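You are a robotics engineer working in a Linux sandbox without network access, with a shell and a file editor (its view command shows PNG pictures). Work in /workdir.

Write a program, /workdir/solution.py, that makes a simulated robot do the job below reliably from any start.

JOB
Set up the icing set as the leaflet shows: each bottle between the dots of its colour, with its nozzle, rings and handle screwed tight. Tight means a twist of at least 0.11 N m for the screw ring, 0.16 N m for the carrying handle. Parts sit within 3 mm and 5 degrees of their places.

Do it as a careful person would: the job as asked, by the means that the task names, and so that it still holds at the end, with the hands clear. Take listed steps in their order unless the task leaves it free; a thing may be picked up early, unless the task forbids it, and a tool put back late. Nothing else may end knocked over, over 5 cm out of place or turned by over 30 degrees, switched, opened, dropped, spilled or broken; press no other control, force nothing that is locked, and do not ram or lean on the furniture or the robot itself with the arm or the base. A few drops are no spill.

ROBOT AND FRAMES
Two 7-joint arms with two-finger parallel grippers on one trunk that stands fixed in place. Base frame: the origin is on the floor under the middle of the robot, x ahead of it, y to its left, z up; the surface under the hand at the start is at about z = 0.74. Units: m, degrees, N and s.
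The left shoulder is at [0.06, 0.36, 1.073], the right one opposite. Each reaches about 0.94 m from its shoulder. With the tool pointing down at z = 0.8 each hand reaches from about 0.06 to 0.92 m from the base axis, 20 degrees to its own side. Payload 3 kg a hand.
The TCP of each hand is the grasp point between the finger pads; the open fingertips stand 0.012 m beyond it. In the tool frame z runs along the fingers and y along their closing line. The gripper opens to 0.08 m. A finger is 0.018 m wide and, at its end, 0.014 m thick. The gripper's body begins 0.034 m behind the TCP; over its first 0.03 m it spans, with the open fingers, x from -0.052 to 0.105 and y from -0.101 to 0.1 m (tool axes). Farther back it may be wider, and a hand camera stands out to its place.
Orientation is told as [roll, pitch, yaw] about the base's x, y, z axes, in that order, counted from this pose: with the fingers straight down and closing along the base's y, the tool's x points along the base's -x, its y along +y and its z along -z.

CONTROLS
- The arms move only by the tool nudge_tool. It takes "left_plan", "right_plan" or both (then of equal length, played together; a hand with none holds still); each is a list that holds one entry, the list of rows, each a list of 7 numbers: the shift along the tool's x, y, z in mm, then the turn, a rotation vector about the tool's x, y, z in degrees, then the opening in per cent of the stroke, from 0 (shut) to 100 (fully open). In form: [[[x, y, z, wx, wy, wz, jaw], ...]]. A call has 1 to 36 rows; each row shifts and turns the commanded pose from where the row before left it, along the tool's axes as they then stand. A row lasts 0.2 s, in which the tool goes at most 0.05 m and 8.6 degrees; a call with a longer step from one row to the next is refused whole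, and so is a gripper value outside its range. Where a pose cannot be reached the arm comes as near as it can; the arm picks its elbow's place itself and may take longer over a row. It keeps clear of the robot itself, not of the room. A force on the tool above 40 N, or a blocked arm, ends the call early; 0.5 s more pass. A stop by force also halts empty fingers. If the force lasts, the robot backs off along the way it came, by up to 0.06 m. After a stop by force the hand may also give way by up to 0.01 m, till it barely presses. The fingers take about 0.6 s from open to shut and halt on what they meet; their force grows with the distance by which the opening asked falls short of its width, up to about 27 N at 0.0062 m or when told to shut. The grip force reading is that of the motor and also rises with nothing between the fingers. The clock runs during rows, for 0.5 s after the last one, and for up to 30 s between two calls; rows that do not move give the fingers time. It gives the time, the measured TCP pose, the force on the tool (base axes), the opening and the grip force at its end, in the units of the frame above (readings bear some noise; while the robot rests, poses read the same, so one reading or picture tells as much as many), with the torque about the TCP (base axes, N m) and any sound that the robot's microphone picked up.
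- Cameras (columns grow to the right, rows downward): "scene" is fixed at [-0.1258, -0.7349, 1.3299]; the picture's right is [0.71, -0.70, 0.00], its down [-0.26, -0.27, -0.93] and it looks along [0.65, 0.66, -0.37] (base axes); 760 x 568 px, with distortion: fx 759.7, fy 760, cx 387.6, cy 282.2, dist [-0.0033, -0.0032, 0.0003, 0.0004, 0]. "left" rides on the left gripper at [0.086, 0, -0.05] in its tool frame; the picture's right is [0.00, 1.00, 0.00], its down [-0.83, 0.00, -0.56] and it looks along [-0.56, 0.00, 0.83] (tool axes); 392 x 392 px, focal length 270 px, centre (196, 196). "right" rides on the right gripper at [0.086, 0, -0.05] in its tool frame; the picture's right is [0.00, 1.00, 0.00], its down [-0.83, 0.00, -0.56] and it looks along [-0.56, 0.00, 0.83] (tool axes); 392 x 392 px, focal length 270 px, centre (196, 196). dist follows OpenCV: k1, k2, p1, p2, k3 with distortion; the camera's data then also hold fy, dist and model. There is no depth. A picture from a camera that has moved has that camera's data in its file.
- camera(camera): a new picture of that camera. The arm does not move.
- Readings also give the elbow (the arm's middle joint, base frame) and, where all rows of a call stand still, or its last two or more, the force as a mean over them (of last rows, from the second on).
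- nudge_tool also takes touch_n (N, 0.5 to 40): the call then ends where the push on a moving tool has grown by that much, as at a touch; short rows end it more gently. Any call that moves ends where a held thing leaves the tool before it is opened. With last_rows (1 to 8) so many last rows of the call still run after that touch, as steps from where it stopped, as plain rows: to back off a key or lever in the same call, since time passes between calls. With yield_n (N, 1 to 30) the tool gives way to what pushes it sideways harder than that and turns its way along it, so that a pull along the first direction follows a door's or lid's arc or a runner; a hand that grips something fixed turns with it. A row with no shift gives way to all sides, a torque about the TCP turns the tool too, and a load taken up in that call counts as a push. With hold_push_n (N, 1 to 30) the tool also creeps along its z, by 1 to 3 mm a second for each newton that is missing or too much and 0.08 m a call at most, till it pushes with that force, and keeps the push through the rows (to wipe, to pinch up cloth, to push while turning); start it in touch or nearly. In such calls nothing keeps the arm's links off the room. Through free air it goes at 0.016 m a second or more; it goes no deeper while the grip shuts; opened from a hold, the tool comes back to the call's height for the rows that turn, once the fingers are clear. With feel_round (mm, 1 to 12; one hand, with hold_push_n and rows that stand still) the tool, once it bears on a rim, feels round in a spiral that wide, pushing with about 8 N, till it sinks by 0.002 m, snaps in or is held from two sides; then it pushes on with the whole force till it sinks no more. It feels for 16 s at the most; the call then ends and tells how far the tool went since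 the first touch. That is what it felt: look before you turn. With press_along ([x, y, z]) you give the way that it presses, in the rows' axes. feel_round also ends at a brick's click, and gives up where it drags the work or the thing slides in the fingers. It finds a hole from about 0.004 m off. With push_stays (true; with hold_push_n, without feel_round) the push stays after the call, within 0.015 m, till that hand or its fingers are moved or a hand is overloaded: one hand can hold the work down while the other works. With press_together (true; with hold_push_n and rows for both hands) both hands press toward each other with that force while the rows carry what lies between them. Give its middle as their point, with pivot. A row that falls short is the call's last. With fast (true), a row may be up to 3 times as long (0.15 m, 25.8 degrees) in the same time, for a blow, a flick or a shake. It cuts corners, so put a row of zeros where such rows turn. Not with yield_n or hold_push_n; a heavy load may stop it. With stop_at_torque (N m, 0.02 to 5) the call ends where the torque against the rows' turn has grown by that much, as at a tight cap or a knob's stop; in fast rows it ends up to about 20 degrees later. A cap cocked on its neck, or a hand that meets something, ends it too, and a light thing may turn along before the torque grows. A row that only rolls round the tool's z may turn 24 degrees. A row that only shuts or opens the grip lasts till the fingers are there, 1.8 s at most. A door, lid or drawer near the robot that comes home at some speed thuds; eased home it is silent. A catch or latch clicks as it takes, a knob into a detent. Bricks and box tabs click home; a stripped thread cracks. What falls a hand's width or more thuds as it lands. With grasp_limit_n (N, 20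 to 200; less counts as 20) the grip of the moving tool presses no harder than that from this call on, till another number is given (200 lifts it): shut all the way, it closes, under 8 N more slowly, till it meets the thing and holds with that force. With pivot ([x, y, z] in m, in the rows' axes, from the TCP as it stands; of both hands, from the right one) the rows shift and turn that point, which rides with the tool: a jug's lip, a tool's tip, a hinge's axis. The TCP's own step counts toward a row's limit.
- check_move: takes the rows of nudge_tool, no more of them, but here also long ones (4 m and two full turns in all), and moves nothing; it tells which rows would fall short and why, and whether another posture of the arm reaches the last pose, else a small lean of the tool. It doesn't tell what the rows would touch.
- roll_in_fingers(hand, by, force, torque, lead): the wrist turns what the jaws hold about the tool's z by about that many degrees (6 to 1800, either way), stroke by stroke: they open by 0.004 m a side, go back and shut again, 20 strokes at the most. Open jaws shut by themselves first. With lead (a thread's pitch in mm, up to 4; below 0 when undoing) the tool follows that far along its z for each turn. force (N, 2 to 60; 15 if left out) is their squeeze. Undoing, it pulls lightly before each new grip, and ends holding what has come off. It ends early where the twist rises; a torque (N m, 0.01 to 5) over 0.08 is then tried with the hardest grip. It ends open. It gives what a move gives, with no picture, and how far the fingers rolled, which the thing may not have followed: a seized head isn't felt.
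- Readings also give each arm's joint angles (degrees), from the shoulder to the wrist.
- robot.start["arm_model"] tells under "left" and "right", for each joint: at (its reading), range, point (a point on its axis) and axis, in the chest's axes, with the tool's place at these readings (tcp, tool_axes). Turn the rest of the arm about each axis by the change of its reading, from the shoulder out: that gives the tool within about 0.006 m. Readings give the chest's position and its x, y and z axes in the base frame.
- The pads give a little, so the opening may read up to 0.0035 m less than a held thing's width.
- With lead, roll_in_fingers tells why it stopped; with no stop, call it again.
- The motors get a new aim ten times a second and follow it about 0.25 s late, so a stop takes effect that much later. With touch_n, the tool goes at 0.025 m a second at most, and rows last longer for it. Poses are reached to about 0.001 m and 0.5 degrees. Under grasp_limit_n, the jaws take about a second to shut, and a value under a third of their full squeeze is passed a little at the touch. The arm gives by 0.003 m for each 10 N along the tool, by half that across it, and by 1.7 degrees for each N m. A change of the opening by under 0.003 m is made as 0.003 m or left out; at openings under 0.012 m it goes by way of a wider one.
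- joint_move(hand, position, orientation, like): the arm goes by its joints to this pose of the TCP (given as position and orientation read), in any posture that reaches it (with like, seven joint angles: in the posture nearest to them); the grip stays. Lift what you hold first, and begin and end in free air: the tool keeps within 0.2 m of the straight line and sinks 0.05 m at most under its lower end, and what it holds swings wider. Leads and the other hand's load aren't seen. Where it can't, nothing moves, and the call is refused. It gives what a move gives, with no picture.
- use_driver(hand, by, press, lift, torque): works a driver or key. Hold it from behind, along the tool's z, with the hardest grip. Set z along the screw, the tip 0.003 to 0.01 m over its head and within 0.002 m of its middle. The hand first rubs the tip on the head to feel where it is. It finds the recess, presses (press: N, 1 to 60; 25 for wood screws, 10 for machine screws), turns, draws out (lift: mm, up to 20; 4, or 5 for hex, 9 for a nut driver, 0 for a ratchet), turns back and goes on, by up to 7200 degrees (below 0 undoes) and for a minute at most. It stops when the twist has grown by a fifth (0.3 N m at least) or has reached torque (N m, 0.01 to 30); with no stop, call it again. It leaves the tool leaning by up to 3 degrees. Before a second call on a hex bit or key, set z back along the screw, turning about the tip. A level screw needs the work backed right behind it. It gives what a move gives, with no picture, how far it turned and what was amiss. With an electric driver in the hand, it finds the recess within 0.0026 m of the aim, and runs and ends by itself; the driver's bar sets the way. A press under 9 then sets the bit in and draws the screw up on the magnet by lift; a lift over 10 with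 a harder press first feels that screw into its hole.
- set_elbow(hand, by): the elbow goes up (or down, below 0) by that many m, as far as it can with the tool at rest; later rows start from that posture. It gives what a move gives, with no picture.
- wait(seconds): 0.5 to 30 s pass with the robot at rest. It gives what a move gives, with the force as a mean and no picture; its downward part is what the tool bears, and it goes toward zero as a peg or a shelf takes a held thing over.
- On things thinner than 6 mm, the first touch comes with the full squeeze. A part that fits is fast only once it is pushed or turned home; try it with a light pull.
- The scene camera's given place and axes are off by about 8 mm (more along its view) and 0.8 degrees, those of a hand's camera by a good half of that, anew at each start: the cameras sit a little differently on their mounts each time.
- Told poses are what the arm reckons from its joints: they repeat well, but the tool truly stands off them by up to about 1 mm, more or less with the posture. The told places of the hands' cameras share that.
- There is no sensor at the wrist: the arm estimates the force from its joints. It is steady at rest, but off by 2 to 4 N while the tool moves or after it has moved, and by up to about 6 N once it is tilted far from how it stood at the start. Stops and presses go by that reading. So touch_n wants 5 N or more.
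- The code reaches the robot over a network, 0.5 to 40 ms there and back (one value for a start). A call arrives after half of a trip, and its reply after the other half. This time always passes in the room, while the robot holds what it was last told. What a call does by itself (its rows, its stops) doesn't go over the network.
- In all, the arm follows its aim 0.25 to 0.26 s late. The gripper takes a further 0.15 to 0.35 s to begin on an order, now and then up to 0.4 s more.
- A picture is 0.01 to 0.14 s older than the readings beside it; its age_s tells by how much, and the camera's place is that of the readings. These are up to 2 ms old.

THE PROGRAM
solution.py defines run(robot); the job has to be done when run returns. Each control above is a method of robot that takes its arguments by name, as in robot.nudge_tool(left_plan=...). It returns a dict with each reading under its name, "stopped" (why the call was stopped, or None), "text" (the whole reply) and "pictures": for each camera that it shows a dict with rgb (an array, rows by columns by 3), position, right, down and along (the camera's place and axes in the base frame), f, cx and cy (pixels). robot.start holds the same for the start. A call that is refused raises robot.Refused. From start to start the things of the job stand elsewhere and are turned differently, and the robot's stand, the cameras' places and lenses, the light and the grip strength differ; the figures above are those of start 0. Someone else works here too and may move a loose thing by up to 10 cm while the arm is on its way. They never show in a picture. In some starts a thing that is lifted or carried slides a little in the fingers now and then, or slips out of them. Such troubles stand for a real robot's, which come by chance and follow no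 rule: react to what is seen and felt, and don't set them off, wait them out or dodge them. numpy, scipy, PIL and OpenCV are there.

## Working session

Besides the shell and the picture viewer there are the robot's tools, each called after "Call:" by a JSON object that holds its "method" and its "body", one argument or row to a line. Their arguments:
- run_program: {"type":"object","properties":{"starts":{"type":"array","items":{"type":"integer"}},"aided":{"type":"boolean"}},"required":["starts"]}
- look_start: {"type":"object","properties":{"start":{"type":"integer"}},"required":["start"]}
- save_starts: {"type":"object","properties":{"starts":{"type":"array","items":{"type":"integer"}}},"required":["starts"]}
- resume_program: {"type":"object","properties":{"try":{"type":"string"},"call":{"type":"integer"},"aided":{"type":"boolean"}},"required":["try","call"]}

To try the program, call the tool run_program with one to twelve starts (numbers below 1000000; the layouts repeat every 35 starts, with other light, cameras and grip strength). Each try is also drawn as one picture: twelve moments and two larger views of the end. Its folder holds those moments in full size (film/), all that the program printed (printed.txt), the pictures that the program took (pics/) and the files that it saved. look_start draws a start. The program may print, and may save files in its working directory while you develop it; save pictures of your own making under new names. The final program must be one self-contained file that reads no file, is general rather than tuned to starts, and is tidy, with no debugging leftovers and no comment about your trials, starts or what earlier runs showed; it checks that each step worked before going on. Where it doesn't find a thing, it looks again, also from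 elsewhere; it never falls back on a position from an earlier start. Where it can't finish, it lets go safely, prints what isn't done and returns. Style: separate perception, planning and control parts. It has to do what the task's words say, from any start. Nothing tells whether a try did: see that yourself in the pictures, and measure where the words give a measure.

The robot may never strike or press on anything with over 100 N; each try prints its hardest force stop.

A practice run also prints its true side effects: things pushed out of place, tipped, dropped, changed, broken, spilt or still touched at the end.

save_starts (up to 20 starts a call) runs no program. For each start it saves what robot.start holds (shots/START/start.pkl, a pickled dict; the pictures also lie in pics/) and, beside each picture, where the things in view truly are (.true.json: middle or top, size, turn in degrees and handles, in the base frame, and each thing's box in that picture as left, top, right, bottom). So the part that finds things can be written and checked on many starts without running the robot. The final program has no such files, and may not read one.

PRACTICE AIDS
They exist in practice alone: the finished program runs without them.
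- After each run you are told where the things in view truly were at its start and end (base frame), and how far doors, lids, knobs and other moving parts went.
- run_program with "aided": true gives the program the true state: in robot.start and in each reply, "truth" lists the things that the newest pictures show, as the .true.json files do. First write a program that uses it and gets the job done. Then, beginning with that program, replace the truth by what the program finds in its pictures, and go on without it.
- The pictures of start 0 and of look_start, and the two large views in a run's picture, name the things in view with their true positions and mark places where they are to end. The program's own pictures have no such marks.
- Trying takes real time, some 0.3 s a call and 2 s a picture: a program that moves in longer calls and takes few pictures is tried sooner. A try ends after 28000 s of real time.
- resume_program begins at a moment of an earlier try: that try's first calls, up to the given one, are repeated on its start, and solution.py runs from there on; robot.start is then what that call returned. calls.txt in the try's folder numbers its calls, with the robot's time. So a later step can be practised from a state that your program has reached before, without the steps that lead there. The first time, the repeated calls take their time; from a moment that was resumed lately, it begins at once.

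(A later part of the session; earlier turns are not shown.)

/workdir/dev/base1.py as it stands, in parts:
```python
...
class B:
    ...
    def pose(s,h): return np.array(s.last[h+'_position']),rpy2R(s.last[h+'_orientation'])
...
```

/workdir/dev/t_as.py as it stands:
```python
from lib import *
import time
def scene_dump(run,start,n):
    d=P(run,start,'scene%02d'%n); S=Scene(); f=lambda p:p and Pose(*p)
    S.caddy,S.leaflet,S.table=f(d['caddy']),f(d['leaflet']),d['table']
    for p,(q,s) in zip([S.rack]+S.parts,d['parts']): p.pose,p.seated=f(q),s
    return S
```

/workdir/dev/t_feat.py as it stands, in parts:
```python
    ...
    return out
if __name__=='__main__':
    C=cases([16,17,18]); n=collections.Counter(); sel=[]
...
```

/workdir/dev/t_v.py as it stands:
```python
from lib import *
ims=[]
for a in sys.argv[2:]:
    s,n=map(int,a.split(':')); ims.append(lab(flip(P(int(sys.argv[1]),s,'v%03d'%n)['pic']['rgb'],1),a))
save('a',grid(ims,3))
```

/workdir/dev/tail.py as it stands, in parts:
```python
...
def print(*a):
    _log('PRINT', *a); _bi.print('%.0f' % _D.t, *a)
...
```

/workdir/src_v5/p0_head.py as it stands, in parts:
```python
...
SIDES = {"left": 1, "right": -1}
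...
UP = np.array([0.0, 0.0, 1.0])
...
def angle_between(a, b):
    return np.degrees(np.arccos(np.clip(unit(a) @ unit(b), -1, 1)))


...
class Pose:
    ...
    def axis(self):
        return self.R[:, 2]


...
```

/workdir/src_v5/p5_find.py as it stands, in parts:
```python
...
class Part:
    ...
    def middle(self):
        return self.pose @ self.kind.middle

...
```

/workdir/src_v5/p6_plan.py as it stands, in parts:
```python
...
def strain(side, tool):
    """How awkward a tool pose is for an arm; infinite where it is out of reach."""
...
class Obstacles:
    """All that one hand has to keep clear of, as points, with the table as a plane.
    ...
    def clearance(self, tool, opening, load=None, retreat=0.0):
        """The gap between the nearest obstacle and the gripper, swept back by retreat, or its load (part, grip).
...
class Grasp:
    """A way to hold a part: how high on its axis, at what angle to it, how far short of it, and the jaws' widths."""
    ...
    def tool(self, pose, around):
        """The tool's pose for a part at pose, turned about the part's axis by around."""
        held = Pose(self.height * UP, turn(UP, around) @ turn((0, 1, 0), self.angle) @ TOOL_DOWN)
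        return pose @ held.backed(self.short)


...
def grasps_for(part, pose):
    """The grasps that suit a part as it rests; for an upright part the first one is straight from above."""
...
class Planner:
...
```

```bash
cd /workdir; sed -i 's/not in (.text., .time., .truth., .pictures.)/not in ("text", "time", "truth", "pictures", "head pan, tilt")/' dev/tail.py; sed -i 's/-e "s\/.\/\/g"/& -e "s\/{head pan.*\/\/"/' L; cat L | tail -1; ./L 18 21 55 110 170 | grep -v "refit\|caddy" | head -32; echo; ./L 18 21 235 256 210 | grep -v "refit\|caddy";
```

```text
awk -v a=${3:-0} -v b=${4:-99999} '$1>=a && $1<=b' /workdir/runs/$(printf %03d $1)_start$2/log.txt | grep -v "  #[0-9]* view" | sed -e 's/ j[-0-9,]* / /' -e "s/'//g" -e "s/{head pan.*//" -e 's/, /,/g' -e 's/  */ /g' | cut -c1-${5:-190}
 55.2 #28 nudge l 3 [0.7594,0.4009,0.8513] [0.0,0.0,-159.0] F [-0.1,0.4,1.2] op 0.0571 
 58.5 #29 nudge l 14 {touch_n: 12} [0.7597,0.4015,0.8125] [0.0,0.0,-159.0] F [-1.6,0.5,1.1] op 0.0571 
 60.2 #30 nudge l 1 [0.7596,0.4013,0.8125] [-0.0,0.0,-159.0] F [-1.5,-0.1,1.0] op 0.0439 
 61.6 #31 nudge l 3 [0.7601,0.4008,0.8428] [0.0,0.0,-159.0] F [-1.2,0.5,0.6] op 0.0337 STOP stopped in row 3 (left hand): the held thing left the tool; the commanded pose
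 61.6 PRINT Setback: stopped in row 3 (left hand): the held thing left the tool; the commanded pose is now the measured one.
 62.3 #32 nudge l 1 [0.7601,0.4006,0.8428] [0.0,0.0,-159.0] F [-1.1,0.2,0.4] op 0.0244 
 62.3 -- put_aside
 62.3 == set_down
 69.6 #33 nudge l 31 [0.4188,-0.0001,0.8513] [-0.0,0.0,-90.0] F [-0.8,0.1,-0.9] op 0.0244 
 69.6 TRUE pink icing bottle [0.421,0.001,0.798] yaw -2.0 tilt 3 was [0.761,0.401,0.789]
 69.6 held pink bottle 13 sup 0.23 base moved [1.6,1.9,1.7] turn [-1.0,1.2,0.3] at [0.4198,0.0004,0.8269] tilt 1.6 err [-1.2,-0.6,28.9] tilt 3 yaw 1.5
 70.5 #35 nudge l 1 [0.4192,0.0002,0.8464] [-0.0,0.0,-90.0] F [-0.1,0.8,-1.5] op 0.0244 
 71.8 #36 nudge l 15 {touch_n: 6} [0.4193,0.0003,0.8421] [-0.0,0.0,-90.0] F [-1.0,0.7,-1.3] op 0.0241 STOP stopped in row 4 (left hand): TOUCH 
 73.1 #37 nudge l 1 [0.4193,0.0002,0.8424] [-0.0,0.0,-90.0] F [-1.8,1.6,-1.1] op 0.0571 
 74.5 #38 nudge l 4 [0.4192,-0.0001,0.942] [-0.0,0.0,-90.0] F [-1.7,0.0,-0.5] op 0.0571 
 74.5 == seat_bottle pink
 74.5 plan pink bottle 0.0s (left,cost 0.20,[0.071,0.0,0.057,0.0],[0.42,-0.0,0.811],[0.42,0.0,23.55,45.0],[0.649,0.143,0.821],[0.54,0.0,36.46,59.15])
 74.5 -- take pink bottle
 75.6 #39 nudge l 3 [0.4204,0.0004,0.9114] [0.0,0.0,-90.0] F [-0.6,0.2,1.1] op 0.0571 
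 75.6 TRUE pink icing bottle [0.421,0.001,0.789] yaw -2.0 tilt 0 was [0.421,0.001,0.798]
 76.9 #41 nudge l 3 [0.4196,0.0011,0.8516] [0.0,0.0,-92.0] F [0.1,0.6,1.1] op 0.0571 
 80.3 #42 nudge l 14 {touch_n: 12} [0.4196,0.0012,0.8112] [0.0,0.0,-92.0] F [-0.9,0.7,0.6] op 0.0571 
 82.3 #43 nudge l 1 [0.4196,0.0011,0.8113] [0.0,0.0,-92.0] F [-0.5,0.4,0.5] op 0.0439 
 83.4 #44 nudge l 3 [0.4194,0.0012,0.8412] [0.0,0.0,-92.0] F [-0.4,0.4,-2.8] op 0.0439 
 83.4 -- insert
 86.4 #45 nudge l 12 [0.6499,0.1435,0.8849] [0.0,-0.0,-79.0] F [-0.8,-0.4,-1.3] op 0.0439 
 86.4 TRUE pink icing bottle [0.65,0.144,0.862] yaw 11.0 tilt 0 was [0.421,0.001,0.789]
 86.4 held pink bottle 15 sup 0.80 base moved [0.1,-0.8,-0.5] turn [0.1,-0.3,0.3] at [0.6491,0.1436,0.864] tilt 0.6 err [-0.9,-0.4,2.0] tilt 0 yaw -0.5
 87.8 #47 nudge l 3 [0.6495,0.1429,0.8499] [0.0,0.0,-79.0] F [-0.8,1.6,-0.9] op 0.0439 
 89.1 #48 nudge l 12 {touch_n: 6} [0.6506,0.1426,0.8444] [0.0,0.0,-79.0] F [0.3,-0.1,-1.6] op 0.0439 STOP stopped in row 4 (left hand): TOUCH 
 89.1 TOUCH pink bottle [0.4,-0.6,23.3]
 107.6 #49 nudge l 4 {hold_push_n: 8,feel_round: 4} [0.6505,0.142,0.8214] [0.0,1.0,-78.0] F [0.1,0.9,8.2] op 0.0439 {the left tool went since the first touch: [-0.0002,-0

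 237.6 #111 nudge l 14 [0.4082,0.032,0.8991] [0.0,-1.0,42.0] F [-1.7,0.2,0.3] op 0.0799 
 237.6 find green bottle [32,33] 1.3s | 0.81 at [0.4398,0.0607,0.7629] tilt 89.4 err [-1.2,-0.3,0.9] tilt 90 yaw 2.5 | 0.81 at [0.4398,0.0607,0.7629] tilt 89.4 err [-1.2,-0.3,0.9] tilt 90 yaw 0.6
 237.6 plan green bottle 1.4s (right,cost 2.65,[0.066,80.0,0.055,0.0],[0.423,0.061,0.763],[0.46,-7.36,13.66,51.51],[0.4,-0.06,0.806],[0.6,-33.95,108.11,-18.16])
 237.6 DUMP 9 relay
 237.6 -- relay green bottle
 237.6 -- take green bottle
 243.2 #113 nudge l 14 [0.3396,0.4697,1.0802] [0.0,-0.0,-0.0] F [-1.5,-0.5,0.0] op 0.0799 
 247.1 #114 nudge r 16 [0.4057,0.0618,0.8634] [0.0,-9.0,0.0] F [0.6,1.4,1.8] op 0.0551 
 248.6 #116 nudge r 3 [0.4161,0.0616,0.8034] [0.0,-9.0,0.0] F [0.3,2.2,0.7] op 0.0551 
 252.7 #117 nudge r 14 {touch_n: 12} [0.4222,0.0621,0.7633] [0.0,-9.0,-0.0] F [0.8,2.4,1.3] op 0.0551 
 254.0 #118 nudge r 1 [0.4225,0.0626,0.7632] [0.0,-9.0,-0.0] F [-0.1,1.9,0.8] op 0.0 
 254.0 PRINT Setback: the fingers did not close on the green bottle.
 255.3 #119 nudge r 1 [0.4226,0.0626,0.7632] [0.0,-9.0,-0.0] F [-0.1,1.9,0.8] op 0.0551 
```

```bash
cd /workdir; ./L 18 21 247 275 210 | grep "refit\|TRUE\|find"; ./L 18 22 194 199 120 | grep "#"; ./L 18 21 660 800 200 | grep "TRUE\|find\|-- \|==\|plan.*(\|touch_n" | head -50
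```

```text
 247.1 refit ring [34] sup 0.92 seen 1.00 moved [-0.3,0.8,-0.4] at [0.5774,-0.1024,0.7467] tilt 0.1 err [-1.6,0.6,-0.3] tilt 0
 247.1 refit ring [34] sup 0.94 seen 1.00 moved [-0.2,-0.1,-0.2] at [0.621,0.0274,0.7463] tilt 0.1 err [-1.0,0.4,-0.7] tilt 0
 247.1 refit gold nozzle [34] sup 0.86 seen 0.69 moved [-1.0,0.7,-0.3] at [0.772,-0.0001,0.7675] tilt 0.0 err [-2.0,0.9,0.5] tilt 0
 247.1 refit blue nozzle [34] sup 0.96 seen 0.67 moved [-2.1,1.5,-0.0] at [0.7733,-0.0547,0.7675] tilt 0.0 err [-2.7,0.3,0.5] tilt 0
 247.1 refit green bottle [34] sup 0.91 seen 1.00 moved [0.9,0.0,-1.1] at [0.4407,0.0608,0.7617] tilt 89.5 err [-0.3,-0.2,-0.3] tilt 90 yaw 4.2
 247.1 refit green bottle [32,33,34] sup 0.82 seen 1.00 moved [-0.9,-0.0,0.8] at [0.4399,0.0608,0.7628] tilt 89.2 err [-1.1,-0.2,0.8] tilt 90 yaw 3.9
 263.8 TRUE green icing bottle [0.377,-0.009,0.762] yaw -92.0 tilt 90 was [0.441,0.061,0.762]
 267.0 find green bottle [35,36] 0.9s | 0.81 at [0.3766,-0.0097,0.7627] tilt 89.7 err [-0.4,-0.7,0.7] tilt 90 yaw 1.4 | 0.59 at [0.3938,-0.0096,0.7642] tilt 87.2 err [16.8,-0.6,2.2] tilt 90 yaw 1.6
 267.0 refit ring [35,36] sup 0.96 seen 1.00 moved [0.2,0.2,-0.4] at [0.5644,-0.0236,0.7465] tilt 0.1 err [-0.6,0.4,-0.5] tilt 0
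 267.0 refit ring [35,36] sup 0.96 seen 1.00 moved [-0.1,0.4,-0.1] at [0.5776,-0.1028,0.7469] tilt 0.0 err [-1.4,0.2,-0.1] tilt 0
 267.0 refit ring [35,36] sup 0.96 seen 1.00 moved [-0.5,-0.5,-0.3] at [0.6208,0.027,0.7462] tilt 0.1 err [-1.2,0.0,-0.8] tilt 0
 273.5 find green bottle [37,38] 0.1s | 0.89 at [0.3765,-0.0098,0.7624] tilt 89.5 err [-0.5,-0.8,0.4] tilt 90 yaw 0.7
 195.2 #102 nudge l 14 {touch_n: 12} [0.6833,0.3062,0.8123] [-0.0,-0.0,59.0] F [-0.4,-0.7,1.7] op 0.0577 
 196.8 #103 nudge l 1 [0.6834,0.3063,0.8123] [-0.0,-0.0,59.0] F [-0.6,-0.7,1.6] op 0.0437 
 198.0 #104 nudge l 3 [0.6841,0.3069,0.8421] [0.0,0.0,59.0] F [-0.6,-1.3,1.4] op 0.0238 STOP stopped in row 3 (left hand
 198.7 #105 nudge l 1 [0.6841,0.3069,0.8421] [0.0,0.0,59.0] F [-0.8,-0.8,1.1] op 0.0242 
 661.2 TRUE blue leaf nozzle [0.778,0.009,0.763] yaw -29.0 tilt 84 was [0.776,-0.055,0.767]
 664.5 find blue nozzle [79,80] 4.2s | 0.75 at [0.7771,0.0096,0.7643] tilt 86.4 err [-0.9,0.6,1.3] tilt 84 | 0.74 at [0.7772,0.0093,0.764] tilt 81.9 err [-0.8,0.3,1.0] tilt 84
 664.5 == seat_nozzle green
 664.5 -- inspect blue nozzle
 674.1 find blue nozzle [81,82] 0.7s | 0.80 at [0.7775,0.0094,0.764] tilt 83.1 err [-0.5,0.4,1.0] tilt 84 | 0.61 at [0.7782,0.0095,0.7631] tilt 99.3 err [0.2,0.5,0.1] tilt 84
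 674.1 -- make_room blue nozzle
 674.1 plan handle 0.3s (right,cost 0.18,[0.131,0.0,0.05,0.0],[0.782,-0.169,0.884],[0.66,-0.01,58.11,-45.64],[0.44,0.06,0.871],[0.48,-0.0,35.85,-42.14])
 674.1 -- drag blue nozzle
 697.6 #323 nudge l 4 {touch_n: 6} [0.7835,0.0062,0.7909] [6.0,-10.0,-61.0] F [-2.8,-0.5,1.9] op 0.0 
 699.3 #324 nudge l 5 {touch_n: 6} [0.7842,0.0066,0.7856] [6.0,-10.0,-61.0] F [-2.3,-0.6,0.2] op 0.0 STOP stopped in row 5 (left hand): TOUCH 
 707.8 #326 nudge l 36 {touch_n: 15} [0.6882,-0.0477,0.7832] [6.0,-10.0,-61.0] F [-0.9,-0.5,2.9] op 0.0 
 708.5 #327 nudge l 1 {touch_n: 15} [0.6874,-0.0484,0.7832] [6.0,-10.0,-61.0] F [-0.7,-0.2,0.8] op 0.0 
 709.8 == search blue nozzle
 712.6 TRUE silver star nozzle [0.736,-0.154,0.767] yaw -67.0 tilt 0 was [0.779,-0.11,0.767]
 712.6 TRUE blue leaf nozzle [0.697,-0.041,0.763] yaw -104.0 tilt 78 was [0.778,0.009,0.763]
 712.6 TRUE carrying handle [0.758,-0.208,0.824] yaw -68.0 tilt 0 was [0.781,-0.168,0.824]
 712.6 TRUE nozzle rack [0.726,-0.131,0.753] yaw -68.0 tilt 0 was [0.777,-0.085,0.753]
 715.8 find blue nozzle [83,84] 6.1s | 0.43 at [0.6986,-0.0466,0.7516] tilt 106.5 err [1.6,-5.6,-11.4] tilt 78 | 0.27 at [0.6955,-0.0586,0.7605] tilt 0.0 err [-1.5,-17.6,-2.5] tilt 78
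 715.8 find rack [83,84] 0.4s | 0.94 at [0.7253,-0.1317,0.7536] tilt 0.1 err [-0.7,-0.7,0.6] tilt 0 | 0.03 at [0.7779,-0.0861,0.753] tilt 0.2 err [51.9,44.9,0.0] tilt 0
 715.8 find silver nozzle [83,84] 3.5s | 0.85 at [0.7351,-0.1548,0.7683] tilt 0.0 err [-0.9,-0.8,1.3] tilt 0 | 0.85 at [0.7351,-0.1548,0.7683] tilt 0.0 err [-0.9,-0.8,1.3] tilt 0
 715.8 find blue nozzle [83,84] 2.6s | 0.78 at [0.6955,-0.0412,0.7643] tilt 71.7 err [-1.5,-0.2,1.3] tilt 78 | 0.76 at [0.6955,-0.0412,0.7644] tilt 71.6 err [-1.5,-0.2,1.4] tilt 78
 715.8 -- inspect blue nozzle
 733.1 find blue nozzle [85,86] 5.1s | 0.75 at [0.6954,-0.0412,0.7646] tilt 75.0 err [-1.6,-0.2,1.6] tilt 78 | 0.71 at [0.6955,-0.0412,0.7643] tilt 76.6 err [-1.5,-0.2,1.3] tilt 78
 733.1 -- make_room blue nozzle
 733.1 plan handle 0.1s (right,cost 0.18,[0.131,0.0,0.05,0.0],[0.782,-0.169,0.884],[0.66,-0.01,58.11,-45.64],[0.44,0.06,0.871],[0.48,-0.0,35.85,-42.14])
 733.1 plan blue nozzle 0.7s (right,cost 5.54,[0.02,106.0,0.028,0.0055],[0.695,-0.044,0.769],[0.59,60.48,27.84,74.54],[0.44,0.06,0.754],[0.49,0.0,23.24,47.83])
 733.1 plan blue nozzle 1.0s (right,cost 5.54,[0.02,106.0,0.028,0.0055],[0.695,-0.044,0.769],[0.59,60.48,27.84,74.54],[0.44,0.06,0.754],[0.49,0.0,23.24,47.83])
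 733.1 plan handle 0.1s (right,cost 0.18,[0.131,0.0,0.05,0.0],[0.782,-0.169,0.884],[0.66,-0.01,58.11,-45.64],[0.44,0.06,0.871],[0.48,-0.0,35.85,-42.14])
 733.1 -- relay handle
 733.1 -- take handle
 768.7 find handle [87] 0.1s | 0.94 at [0.758,-0.2078,0.8228] tilt 0.1 err [0.0,0.2,-1.2] tilt 0 | 0.00 at [0.6958,-0.0564,0.8246] tilt 0.0 err [-62.2,151.6,0.6] tilt 0
 768.7 plan blue nozzle 1.3s (right,cost 5.54,[0.02,106.0,0.028,0.0055],[0.695,-0.044,0.769],[0.59,60.48,27.84,74.54],[0.44,0.06,0.754],[0.49,0.0,23.24,47.83])
 768.7 -- make_room blue nozzle
 768.7 plan handle 0.2s (right,cost 0.19,[0.131,0.0,0.05,0.0],[0.758,-0.208,0.884],[0.63,0.13,52.82,-48.62],[0.44,0.06,0.871],[0.48,-0.0,35.85,-42.14])
 768.7 plan blue nozzle 0.8s (right,cost 5.54,[0.02,106.0,0.028,0.0055],[0.695,-0.044,0.769],[0.59,60.48,27.84,74.54],[0.44,0.06,0.754],[0.49,0.0,23.24,47.83])
 768.7 -- relay blue nozzle
 768.7 -- take blue nozzle
 790.2 -- make_room blue nozzle
 790.2 plan handle 0.1s (right,cost 0.19,[0.131,0.0,0.05,0.0],[0.758,-0.208,0.884],[0.63,0.13,52.82,-48.62],[0.44,0.06,0.871],[0.48,-0.0,35.85,-42.14])
 790.2 -- drag blue nozzle
```

```bash
cd /workdir; grep "TRUE nozzle rack" runs/018_start21/log.txt; cat runs/018_start21/printed.txt | tail -3;  ./L 18 21 786 1000 200 | grep "TRUE\|find\|-- \|==\|plan blue.*(\|refit blue" | head -60; grep "TRUE nozzle rack" runs/01[678]_*/log.txt | cut -c1-150 | head -20
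```

```text
 712.6     TRUE nozzle rack [0.726, -0.131, 0.753] yaw -68.0 tilt 0 was [0.777, -0.085, 0.753]
 837.2     TRUE nozzle rack [0.691, -0.233, 0.753] yaw -41.0 tilt 0 was [0.726, -0.131, 0.753]
 898.3     TRUE nozzle rack [0.689, -0.227, 0.753] yaw -42.0 tilt 0 was [0.691, -0.233, 0.753]
1413 The icing set is assembled.
sim 1413 real 2172 calls 626 views 150
 790.2 refit blue nozzle [88] sup 0.80 seen 0.98 moved [1.0,-0.7,-1.0] at [0.6968,-0.0419,0.7634] tilt 75.3 err [-0.2,-0.9,0.4] tilt 78
 790.2 refit blue nozzle [85,86,88] sup 0.66 seen 0.93 moved [-0.1,0.0,0.1] at [0.6965,-0.0417,0.7627] tilt 77.6 err [-0.5,-0.7,-0.3] tilt 78
 790.2 -- make_room blue nozzle
 790.2 -- drag blue nozzle
 834.0 == search blue nozzle
 837.2 TRUE silver star nozzle [0.711,-0.249,0.767] yaw -39.0 tilt 0 was [0.736,-0.154,0.767]
 837.2 TRUE blue leaf nozzle [0.626,-0.166,0.763] yaw -101.0 tilt 76 was [0.697,-0.041,0.763]
 837.2 TRUE carrying handle [0.754,-0.287,0.824] yaw -39.0 tilt 0 was [0.758,-0.208,0.824]
 837.2 TRUE nozzle rack [0.691,-0.233,0.753] yaw -41.0 tilt 0 was [0.726,-0.131,0.753]
 840.4 find blue nozzle [89,90] 4.1s | 0.62 at [0.6305,-0.1678,0.7524] tilt 109.2 err [4.5,-1.8,-10.6] tilt 76 | 0.30 at [0.6303,-0.1757,0.7606] tilt 0.0 err [4.3,-9.7,-2.4] tilt 76
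 840.4 find rack [89,90] 0.3s | 0.92 at [0.6908,-0.2333,0.7526] tilt 0.2 err [-0.2,-0.3,-0.4] tilt 0 | 0.00 at [0.728,-0.128,0.7535] tilt 0.1 err [37.0,105.0,0.5] tilt 0
 840.4 find silver nozzle [89,90] 0.2s | 0.90 at [0.7111,-0.2494,0.7671] tilt 0.0 err [0.1,-0.4,0.1] tilt 0 | 0.90 at [0.7111,-0.2494,0.7671] tilt 0.0 err [0.1,-0.4,0.1] tilt 0
 840.4 find blue nozzle [89,90] 2.2s | 0.80 at [0.6258,-0.166,0.7623] tilt 72.0 err [-0.2,-0.0,-0.7] tilt 76 | 0.78 at [0.6256,-0.1657,0.7629] tilt 76.8 err [-0.4,0.3,-0.1] tilt 76
 840.4 -- inspect blue nozzle
 852.7 find blue nozzle [91,92] 0.6s | 0.81 at [0.6255,-0.1659,0.7638] tilt 74.3 err [-0.5,0.1,0.8] tilt 76 | 0.49 at [0.6274,-0.1646,0.76] tilt 104.6 err [1.4,1.4,-3.0] tilt 76
 852.7 -- make_room blue nozzle
 852.7 -- drag blue nozzle
 895.4 == search blue nozzle
 898.3 TRUE silver star nozzle [0.709,-0.243,0.767] yaw -40.0 tilt 0 was [0.711,-0.249,0.767]
 898.3 TRUE blue leaf nozzle [0.626,-0.158,0.763] yaw -72.0 tilt 78 was [0.626,-0.166,0.763]
 898.3 TRUE carrying handle [0.751,-0.281,0.824] yaw -41.0 tilt 0 was [0.754,-0.287,0.824]
 898.3 TRUE nozzle rack [0.689,-0.227,0.753] yaw -42.0 tilt 0 was [0.691,-0.233,0.753]
 901.5 find blue nozzle [93,94] 2.1s | 0.80 at [0.6254,-0.1579,0.7634] tilt 72.6 err [-0.6,0.1,0.4] tilt 78 | 0.80 at [0.6254,-0.1579,0.7635] tilt 71.2 err [-0.6,0.1,0.5] tilt 78
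 901.5 -- inspect blue nozzle
 908.6 find blue nozzle [95,96] 0.7s | 0.79 at [0.6254,-0.1577,0.7639] tilt 73.4 err [-0.6,0.3,0.9] tilt 78 | 0.46 at [0.626,-0.1591,0.7633] tilt 101.5 err [-0.0,-1.1,0.3] tilt 78
 908.6 plan blue nozzle 1.2s (right,cost 4.69,[0.02,106.0,0.028,0.0055],[0.625,-0.161,0.768],[0.52,63.14,35.6,48.61],[0.44,0.06,0.754],[0.49,0.0,23.24,47.83])
 908.6 -- make_room blue nozzle
 908.6 plan blue nozzle 1.1s (right,cost 4.69,[0.02,106.0,0.028,0.0055],[0.625,-0.161,0.768],[0.52,63.14,35.6,48.61],[0.44,0.06,0.754],[0.49,0.0,23.24,47.83])
 908.6 -- relay blue nozzle
 908.6 -- take blue nozzle
 929.5 refit blue nozzle [97] sup 0.79 seen 0.99 moved [-0.1,-1.1,-0.8] at [0.626,-0.1587,0.7627] tilt 74.5 err [-0.0,-0.7,-0.3] tilt 78
 929.5 refit blue nozzle [95,96,97] sup 0.74 seen 0.94 moved [0.1,0.6,0.6] at [0.6258,-0.1581,0.7632] tilt 74.9 err [-0.2,-0.1,0.2] tilt 78
 937.0 == set_down
 942.0 TRUE blue leaf nozzle [0.44,0.06,0.79] yaw 136.0 tilt 103 was [0.626,-0.158,0.763]
 948.5 == search blue nozzle
 955.6 TRUE blue leaf nozzle [0.44,0.061,0.748] yaw 135.0 tilt 104 was [0.44,0.06,0.79]
 958.9 find blue nozzle [99,100] 0.4s | 0.84 at [0.4389,0.0611,0.7494] tilt 104.8 err [-1.1,0.1,1.4] tilt 104 | 0.39 at [0.449,0.0611,0.7606] tilt 0.0 err [9.0,0.1,12.6] tilt 104
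 958.9 -- inspect blue nozzle
 964.5 find blue nozzle [101,102] 0.4s | 0.77 at [0.4392,0.0611,0.7495] tilt 102.4 err [-0.8,0.1,1.5] tilt 104 | 0.76 at [0.4392,0.0611,0.7495] tilt 102.8 err [-0.8,0.1,1.5] tilt 104
 964.5 -- relay blue nozzle
 964.5 -- take blue nozzle
 971.8 refit blue nozzle [103] sup 0.81 seen 1.00 moved [-0.0,0.2,-0.8] at [0.4392,0.0612,0.7484] tilt 103.2 err [-0.8,0.2,0.4] tilt 104
 971.8 refit blue nozzle [101,102,103] sup 0.78 seen 1.00 moved [0.1,-0.1,0.8] at [0.4392,0.0612,0.7495] tilt 102.3 err [-0.8,0.2,1.5] tilt 104
 978.8 -- hand_over
 990.4 TRUE blue leaf nozzle [0.446,0.085,0.993] yaw 50.0 tilt 52 was [0.44,0.061,0.748]
 999.5 == set_down
runs/016_start13/log.txt: 614.9     TRUE nozzle rack [0.754, -0.161, 0.753] yaw -88.0 tilt 0 was [0.759, -0.156, 0.753]
runs/018_start21/log.txt: 712.6     TRUE nozzle rack [0.726, -0.131, 0.753] yaw -68.0 tilt 0 was [0.777, -0.085, 0.753]
runs/018_start21/log.txt: 837.2     TRUE nozzle rack [0.691, -0.233, 0.753] yaw -41.0 tilt 0 was [0.726, -0.131, 0.753]
runs/018_start21/log.txt: 898.3     TRUE nozzle rack [0.689, -0.227, 0.753] yaw -42.0 tilt 0 was [0.691, -0.233, 0.753]
runs/018_start24/log.txt: 398.9     TRUE nozzle rack [0.724, -0.003, 0.753] yaw -84.0 tilt 0 was [0.775, -0.019, 0.753]
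```

```bash
cd /workdir/dev; python t_v.py 18 21:81 21:82 21:85 21:86 21:88 24:50
```

```text
(no output)
```

View /workdir/view/a.png

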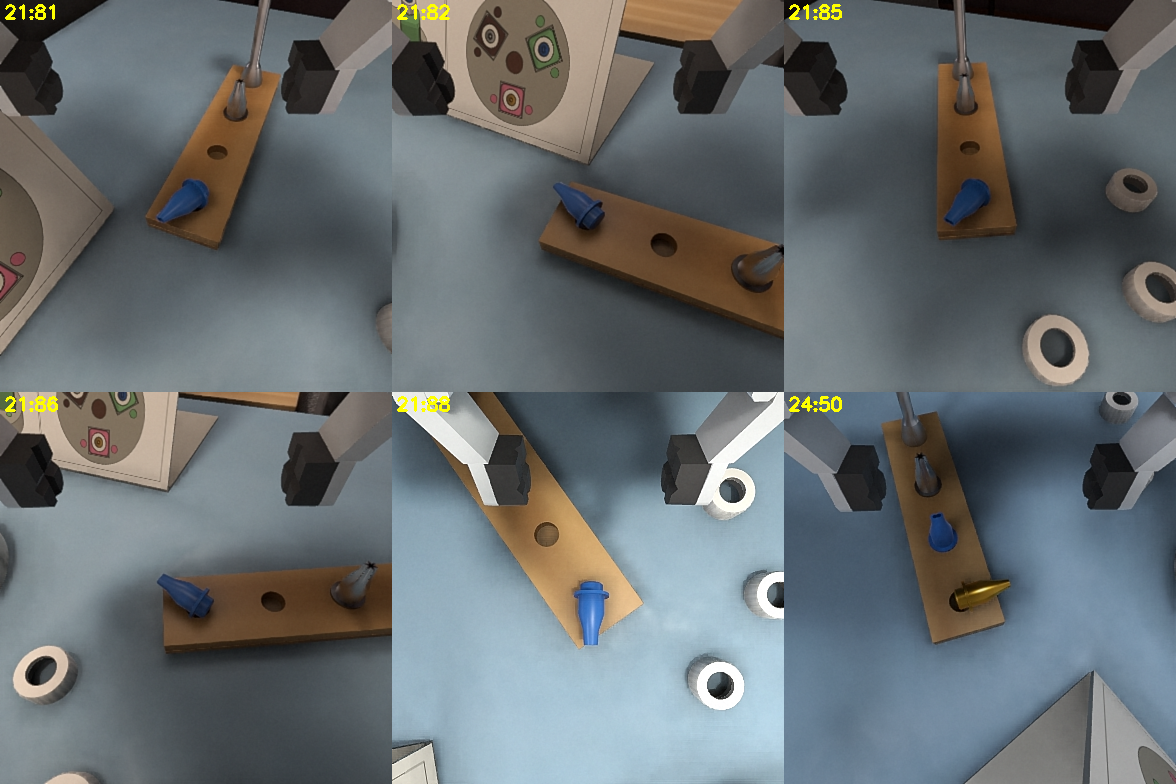

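```bash
cd /workdir; grep -h "DUMP" runs/018_start21/log.txt | awk '$1>660 && $1<915' | tr -s ' ' | tr '\n' ';'; echo; grep -h "DUMP" runs/018_start24/log.txt | awk '$1>330 && $1<400' | tr -s ' ' | tr '\n' ';'; cd dev; cat > t_st.py <<'E'
from t_as import *
def report(run,st,dump,idx):
    S=scene_dump(run,st,dump); part=S.parts[idx]; Pl=Planner(S); print(run,st,dump,part.middle.round(3),part.pose.axis.round(2))
    for side in SIDES:
        ob=Obstacles(S,side,part); out=[]
        for g in grasps_for(part,part.pose):
            if g.angle<0: continue
            best=(-1,)
            for around in range(0,360,10):
              for sg in (1,-1):
                t=Grasp(g.height,sg*g.angle,g.width,g.opening,g.short).tool(part.pose,around); lean=angle_between(t.axis,-UP)
                if lean<=45 and strain(side,t)<np.inf: best=max(best,(round(ob.clearance(t,g.opening,retreat=.1)*1e3,1),round(strain(side,t),1),int(lean)))
            if best[0]>-1: out.append('%d/%d:%s'%(g.height*1e3,g.angle,tuple(map(float,best))))
        print('  ',side,*out)
if __name__=='__main__':
    for a in sys.argv[1:]: report(*map(int,a.split(':')))
E
```

```text
 664.5 DUMP 25 inspect; 674.1 DUMP 26 drag; 709.8 DUMP 27 search; 715.8 DUMP 28 inspect; 733.1 DUMP 29 relay; 768.7 DUMP 30 relay; 790.2 DUMP 31 drag; 834.0 DUMP 32 search; 840.4 DUMP 33 inspect; 852.7 DUMP 34 drag; 895.4 DUMP 35 search; 901.5 DUMP 36 inspect; 908.6 DUMP 37 relay;
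 332.5 DUMP 12 search; 341.2 DUMP 13 inspect; 354.2 DUMP 14 drag; 395.9 DUMP 15 search;
```

```bash
cd /workdir/dev; python t_st.py 18:21:26:8 18:21:30:8 18:21:31:8 18:21:34:8 18:24:14:7
```

```text
18 21 26 [0.777 0.007 0.764] [0.35 0.93 0.12]
   left 3/106:(0.0, 0.0, 30.0) 20/70:(0.5, 0.5, 16.0) 20/82:(1.7, 0.9, 9.0) 20/94:(1.0, 1.3, 14.0) 20/106:(-0.3, 0.8, 24.0)
   right 20/82:(1.7, 1.4, 9.0) 20/94:(1.0, 0.0, 14.0) 20/120:(-0.2, 1.6, 38.0)
18 21 30 [ 0.695 -0.043  0.764] [0.22 0.94 0.26]
   left 20/55:(11.0, 0.7, 19.0) 20/70:(11.2, 1.1, 4.0) 20/82:(11.2, 0.0, 7.0) 20/94:(10.9, 0.4, 19.0) 20/106:(-0.6, 0.0, 32.0)
   right 20/55:(11.0, 0.0, 19.0) 20/70:(11.2, 0.0, 4.0) 20/82:(11.2, 0.0, 7.0) 20/94:(10.9, 1.5, 19.0) 20/106:(2.5, 0.9, 31.0)
18 21 31 [ 0.696 -0.044  0.762] [0.23 0.95 0.21]
   left 20/55:(1.6, 0.6, 22.0) 20/70:(3.0, 1.0, 7.0) 20/82:(3.2, 0.0, 4.0) 20/94:(1.7, 0.1, 16.0) 20/106:(1.0, 1.7, 28.0)
   right 3/106:(-0.8, 0.8, 33.0) 20/55:(1.6, 0.0, 22.0) 20/70:(3.0, 0.0, 7.0) 20/82:(3.2, 0.0, 4.0) 20/94:(1.7, 1.7, 16.0) 20/106:(1.0, 1.1, 28.0)
18 21 34 [ 0.626 -0.168  0.763] [-0.08  0.96  0.27]
   left 20/55:(3.2, 0.4, 19.0) 20/70:(12.0, 0.0, 4.0) 20/82:(11.9, 1.3, 7.0)
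   right 20/55:(3.2, 0.0, 19.0) 20/70:(12.0, 0.5, 4.0) 20/82:(11.9, 1.5, 7.0) 20/94:(3.0, 0.7, 19.0) 20/106:(2.0, 0.2, 31.0)
18 24 14 [0.784 0.066 0.762] [-0.97  0.25 -0.07]
   left 20/70:(-0.9, 1.1, 25.0) 20/82:(-0.4, 0.3, 15.0)
   right 20/70:(-0.9, 0.7, 25.0) 20/82:(-0.4, 1.9, 15.0)
```

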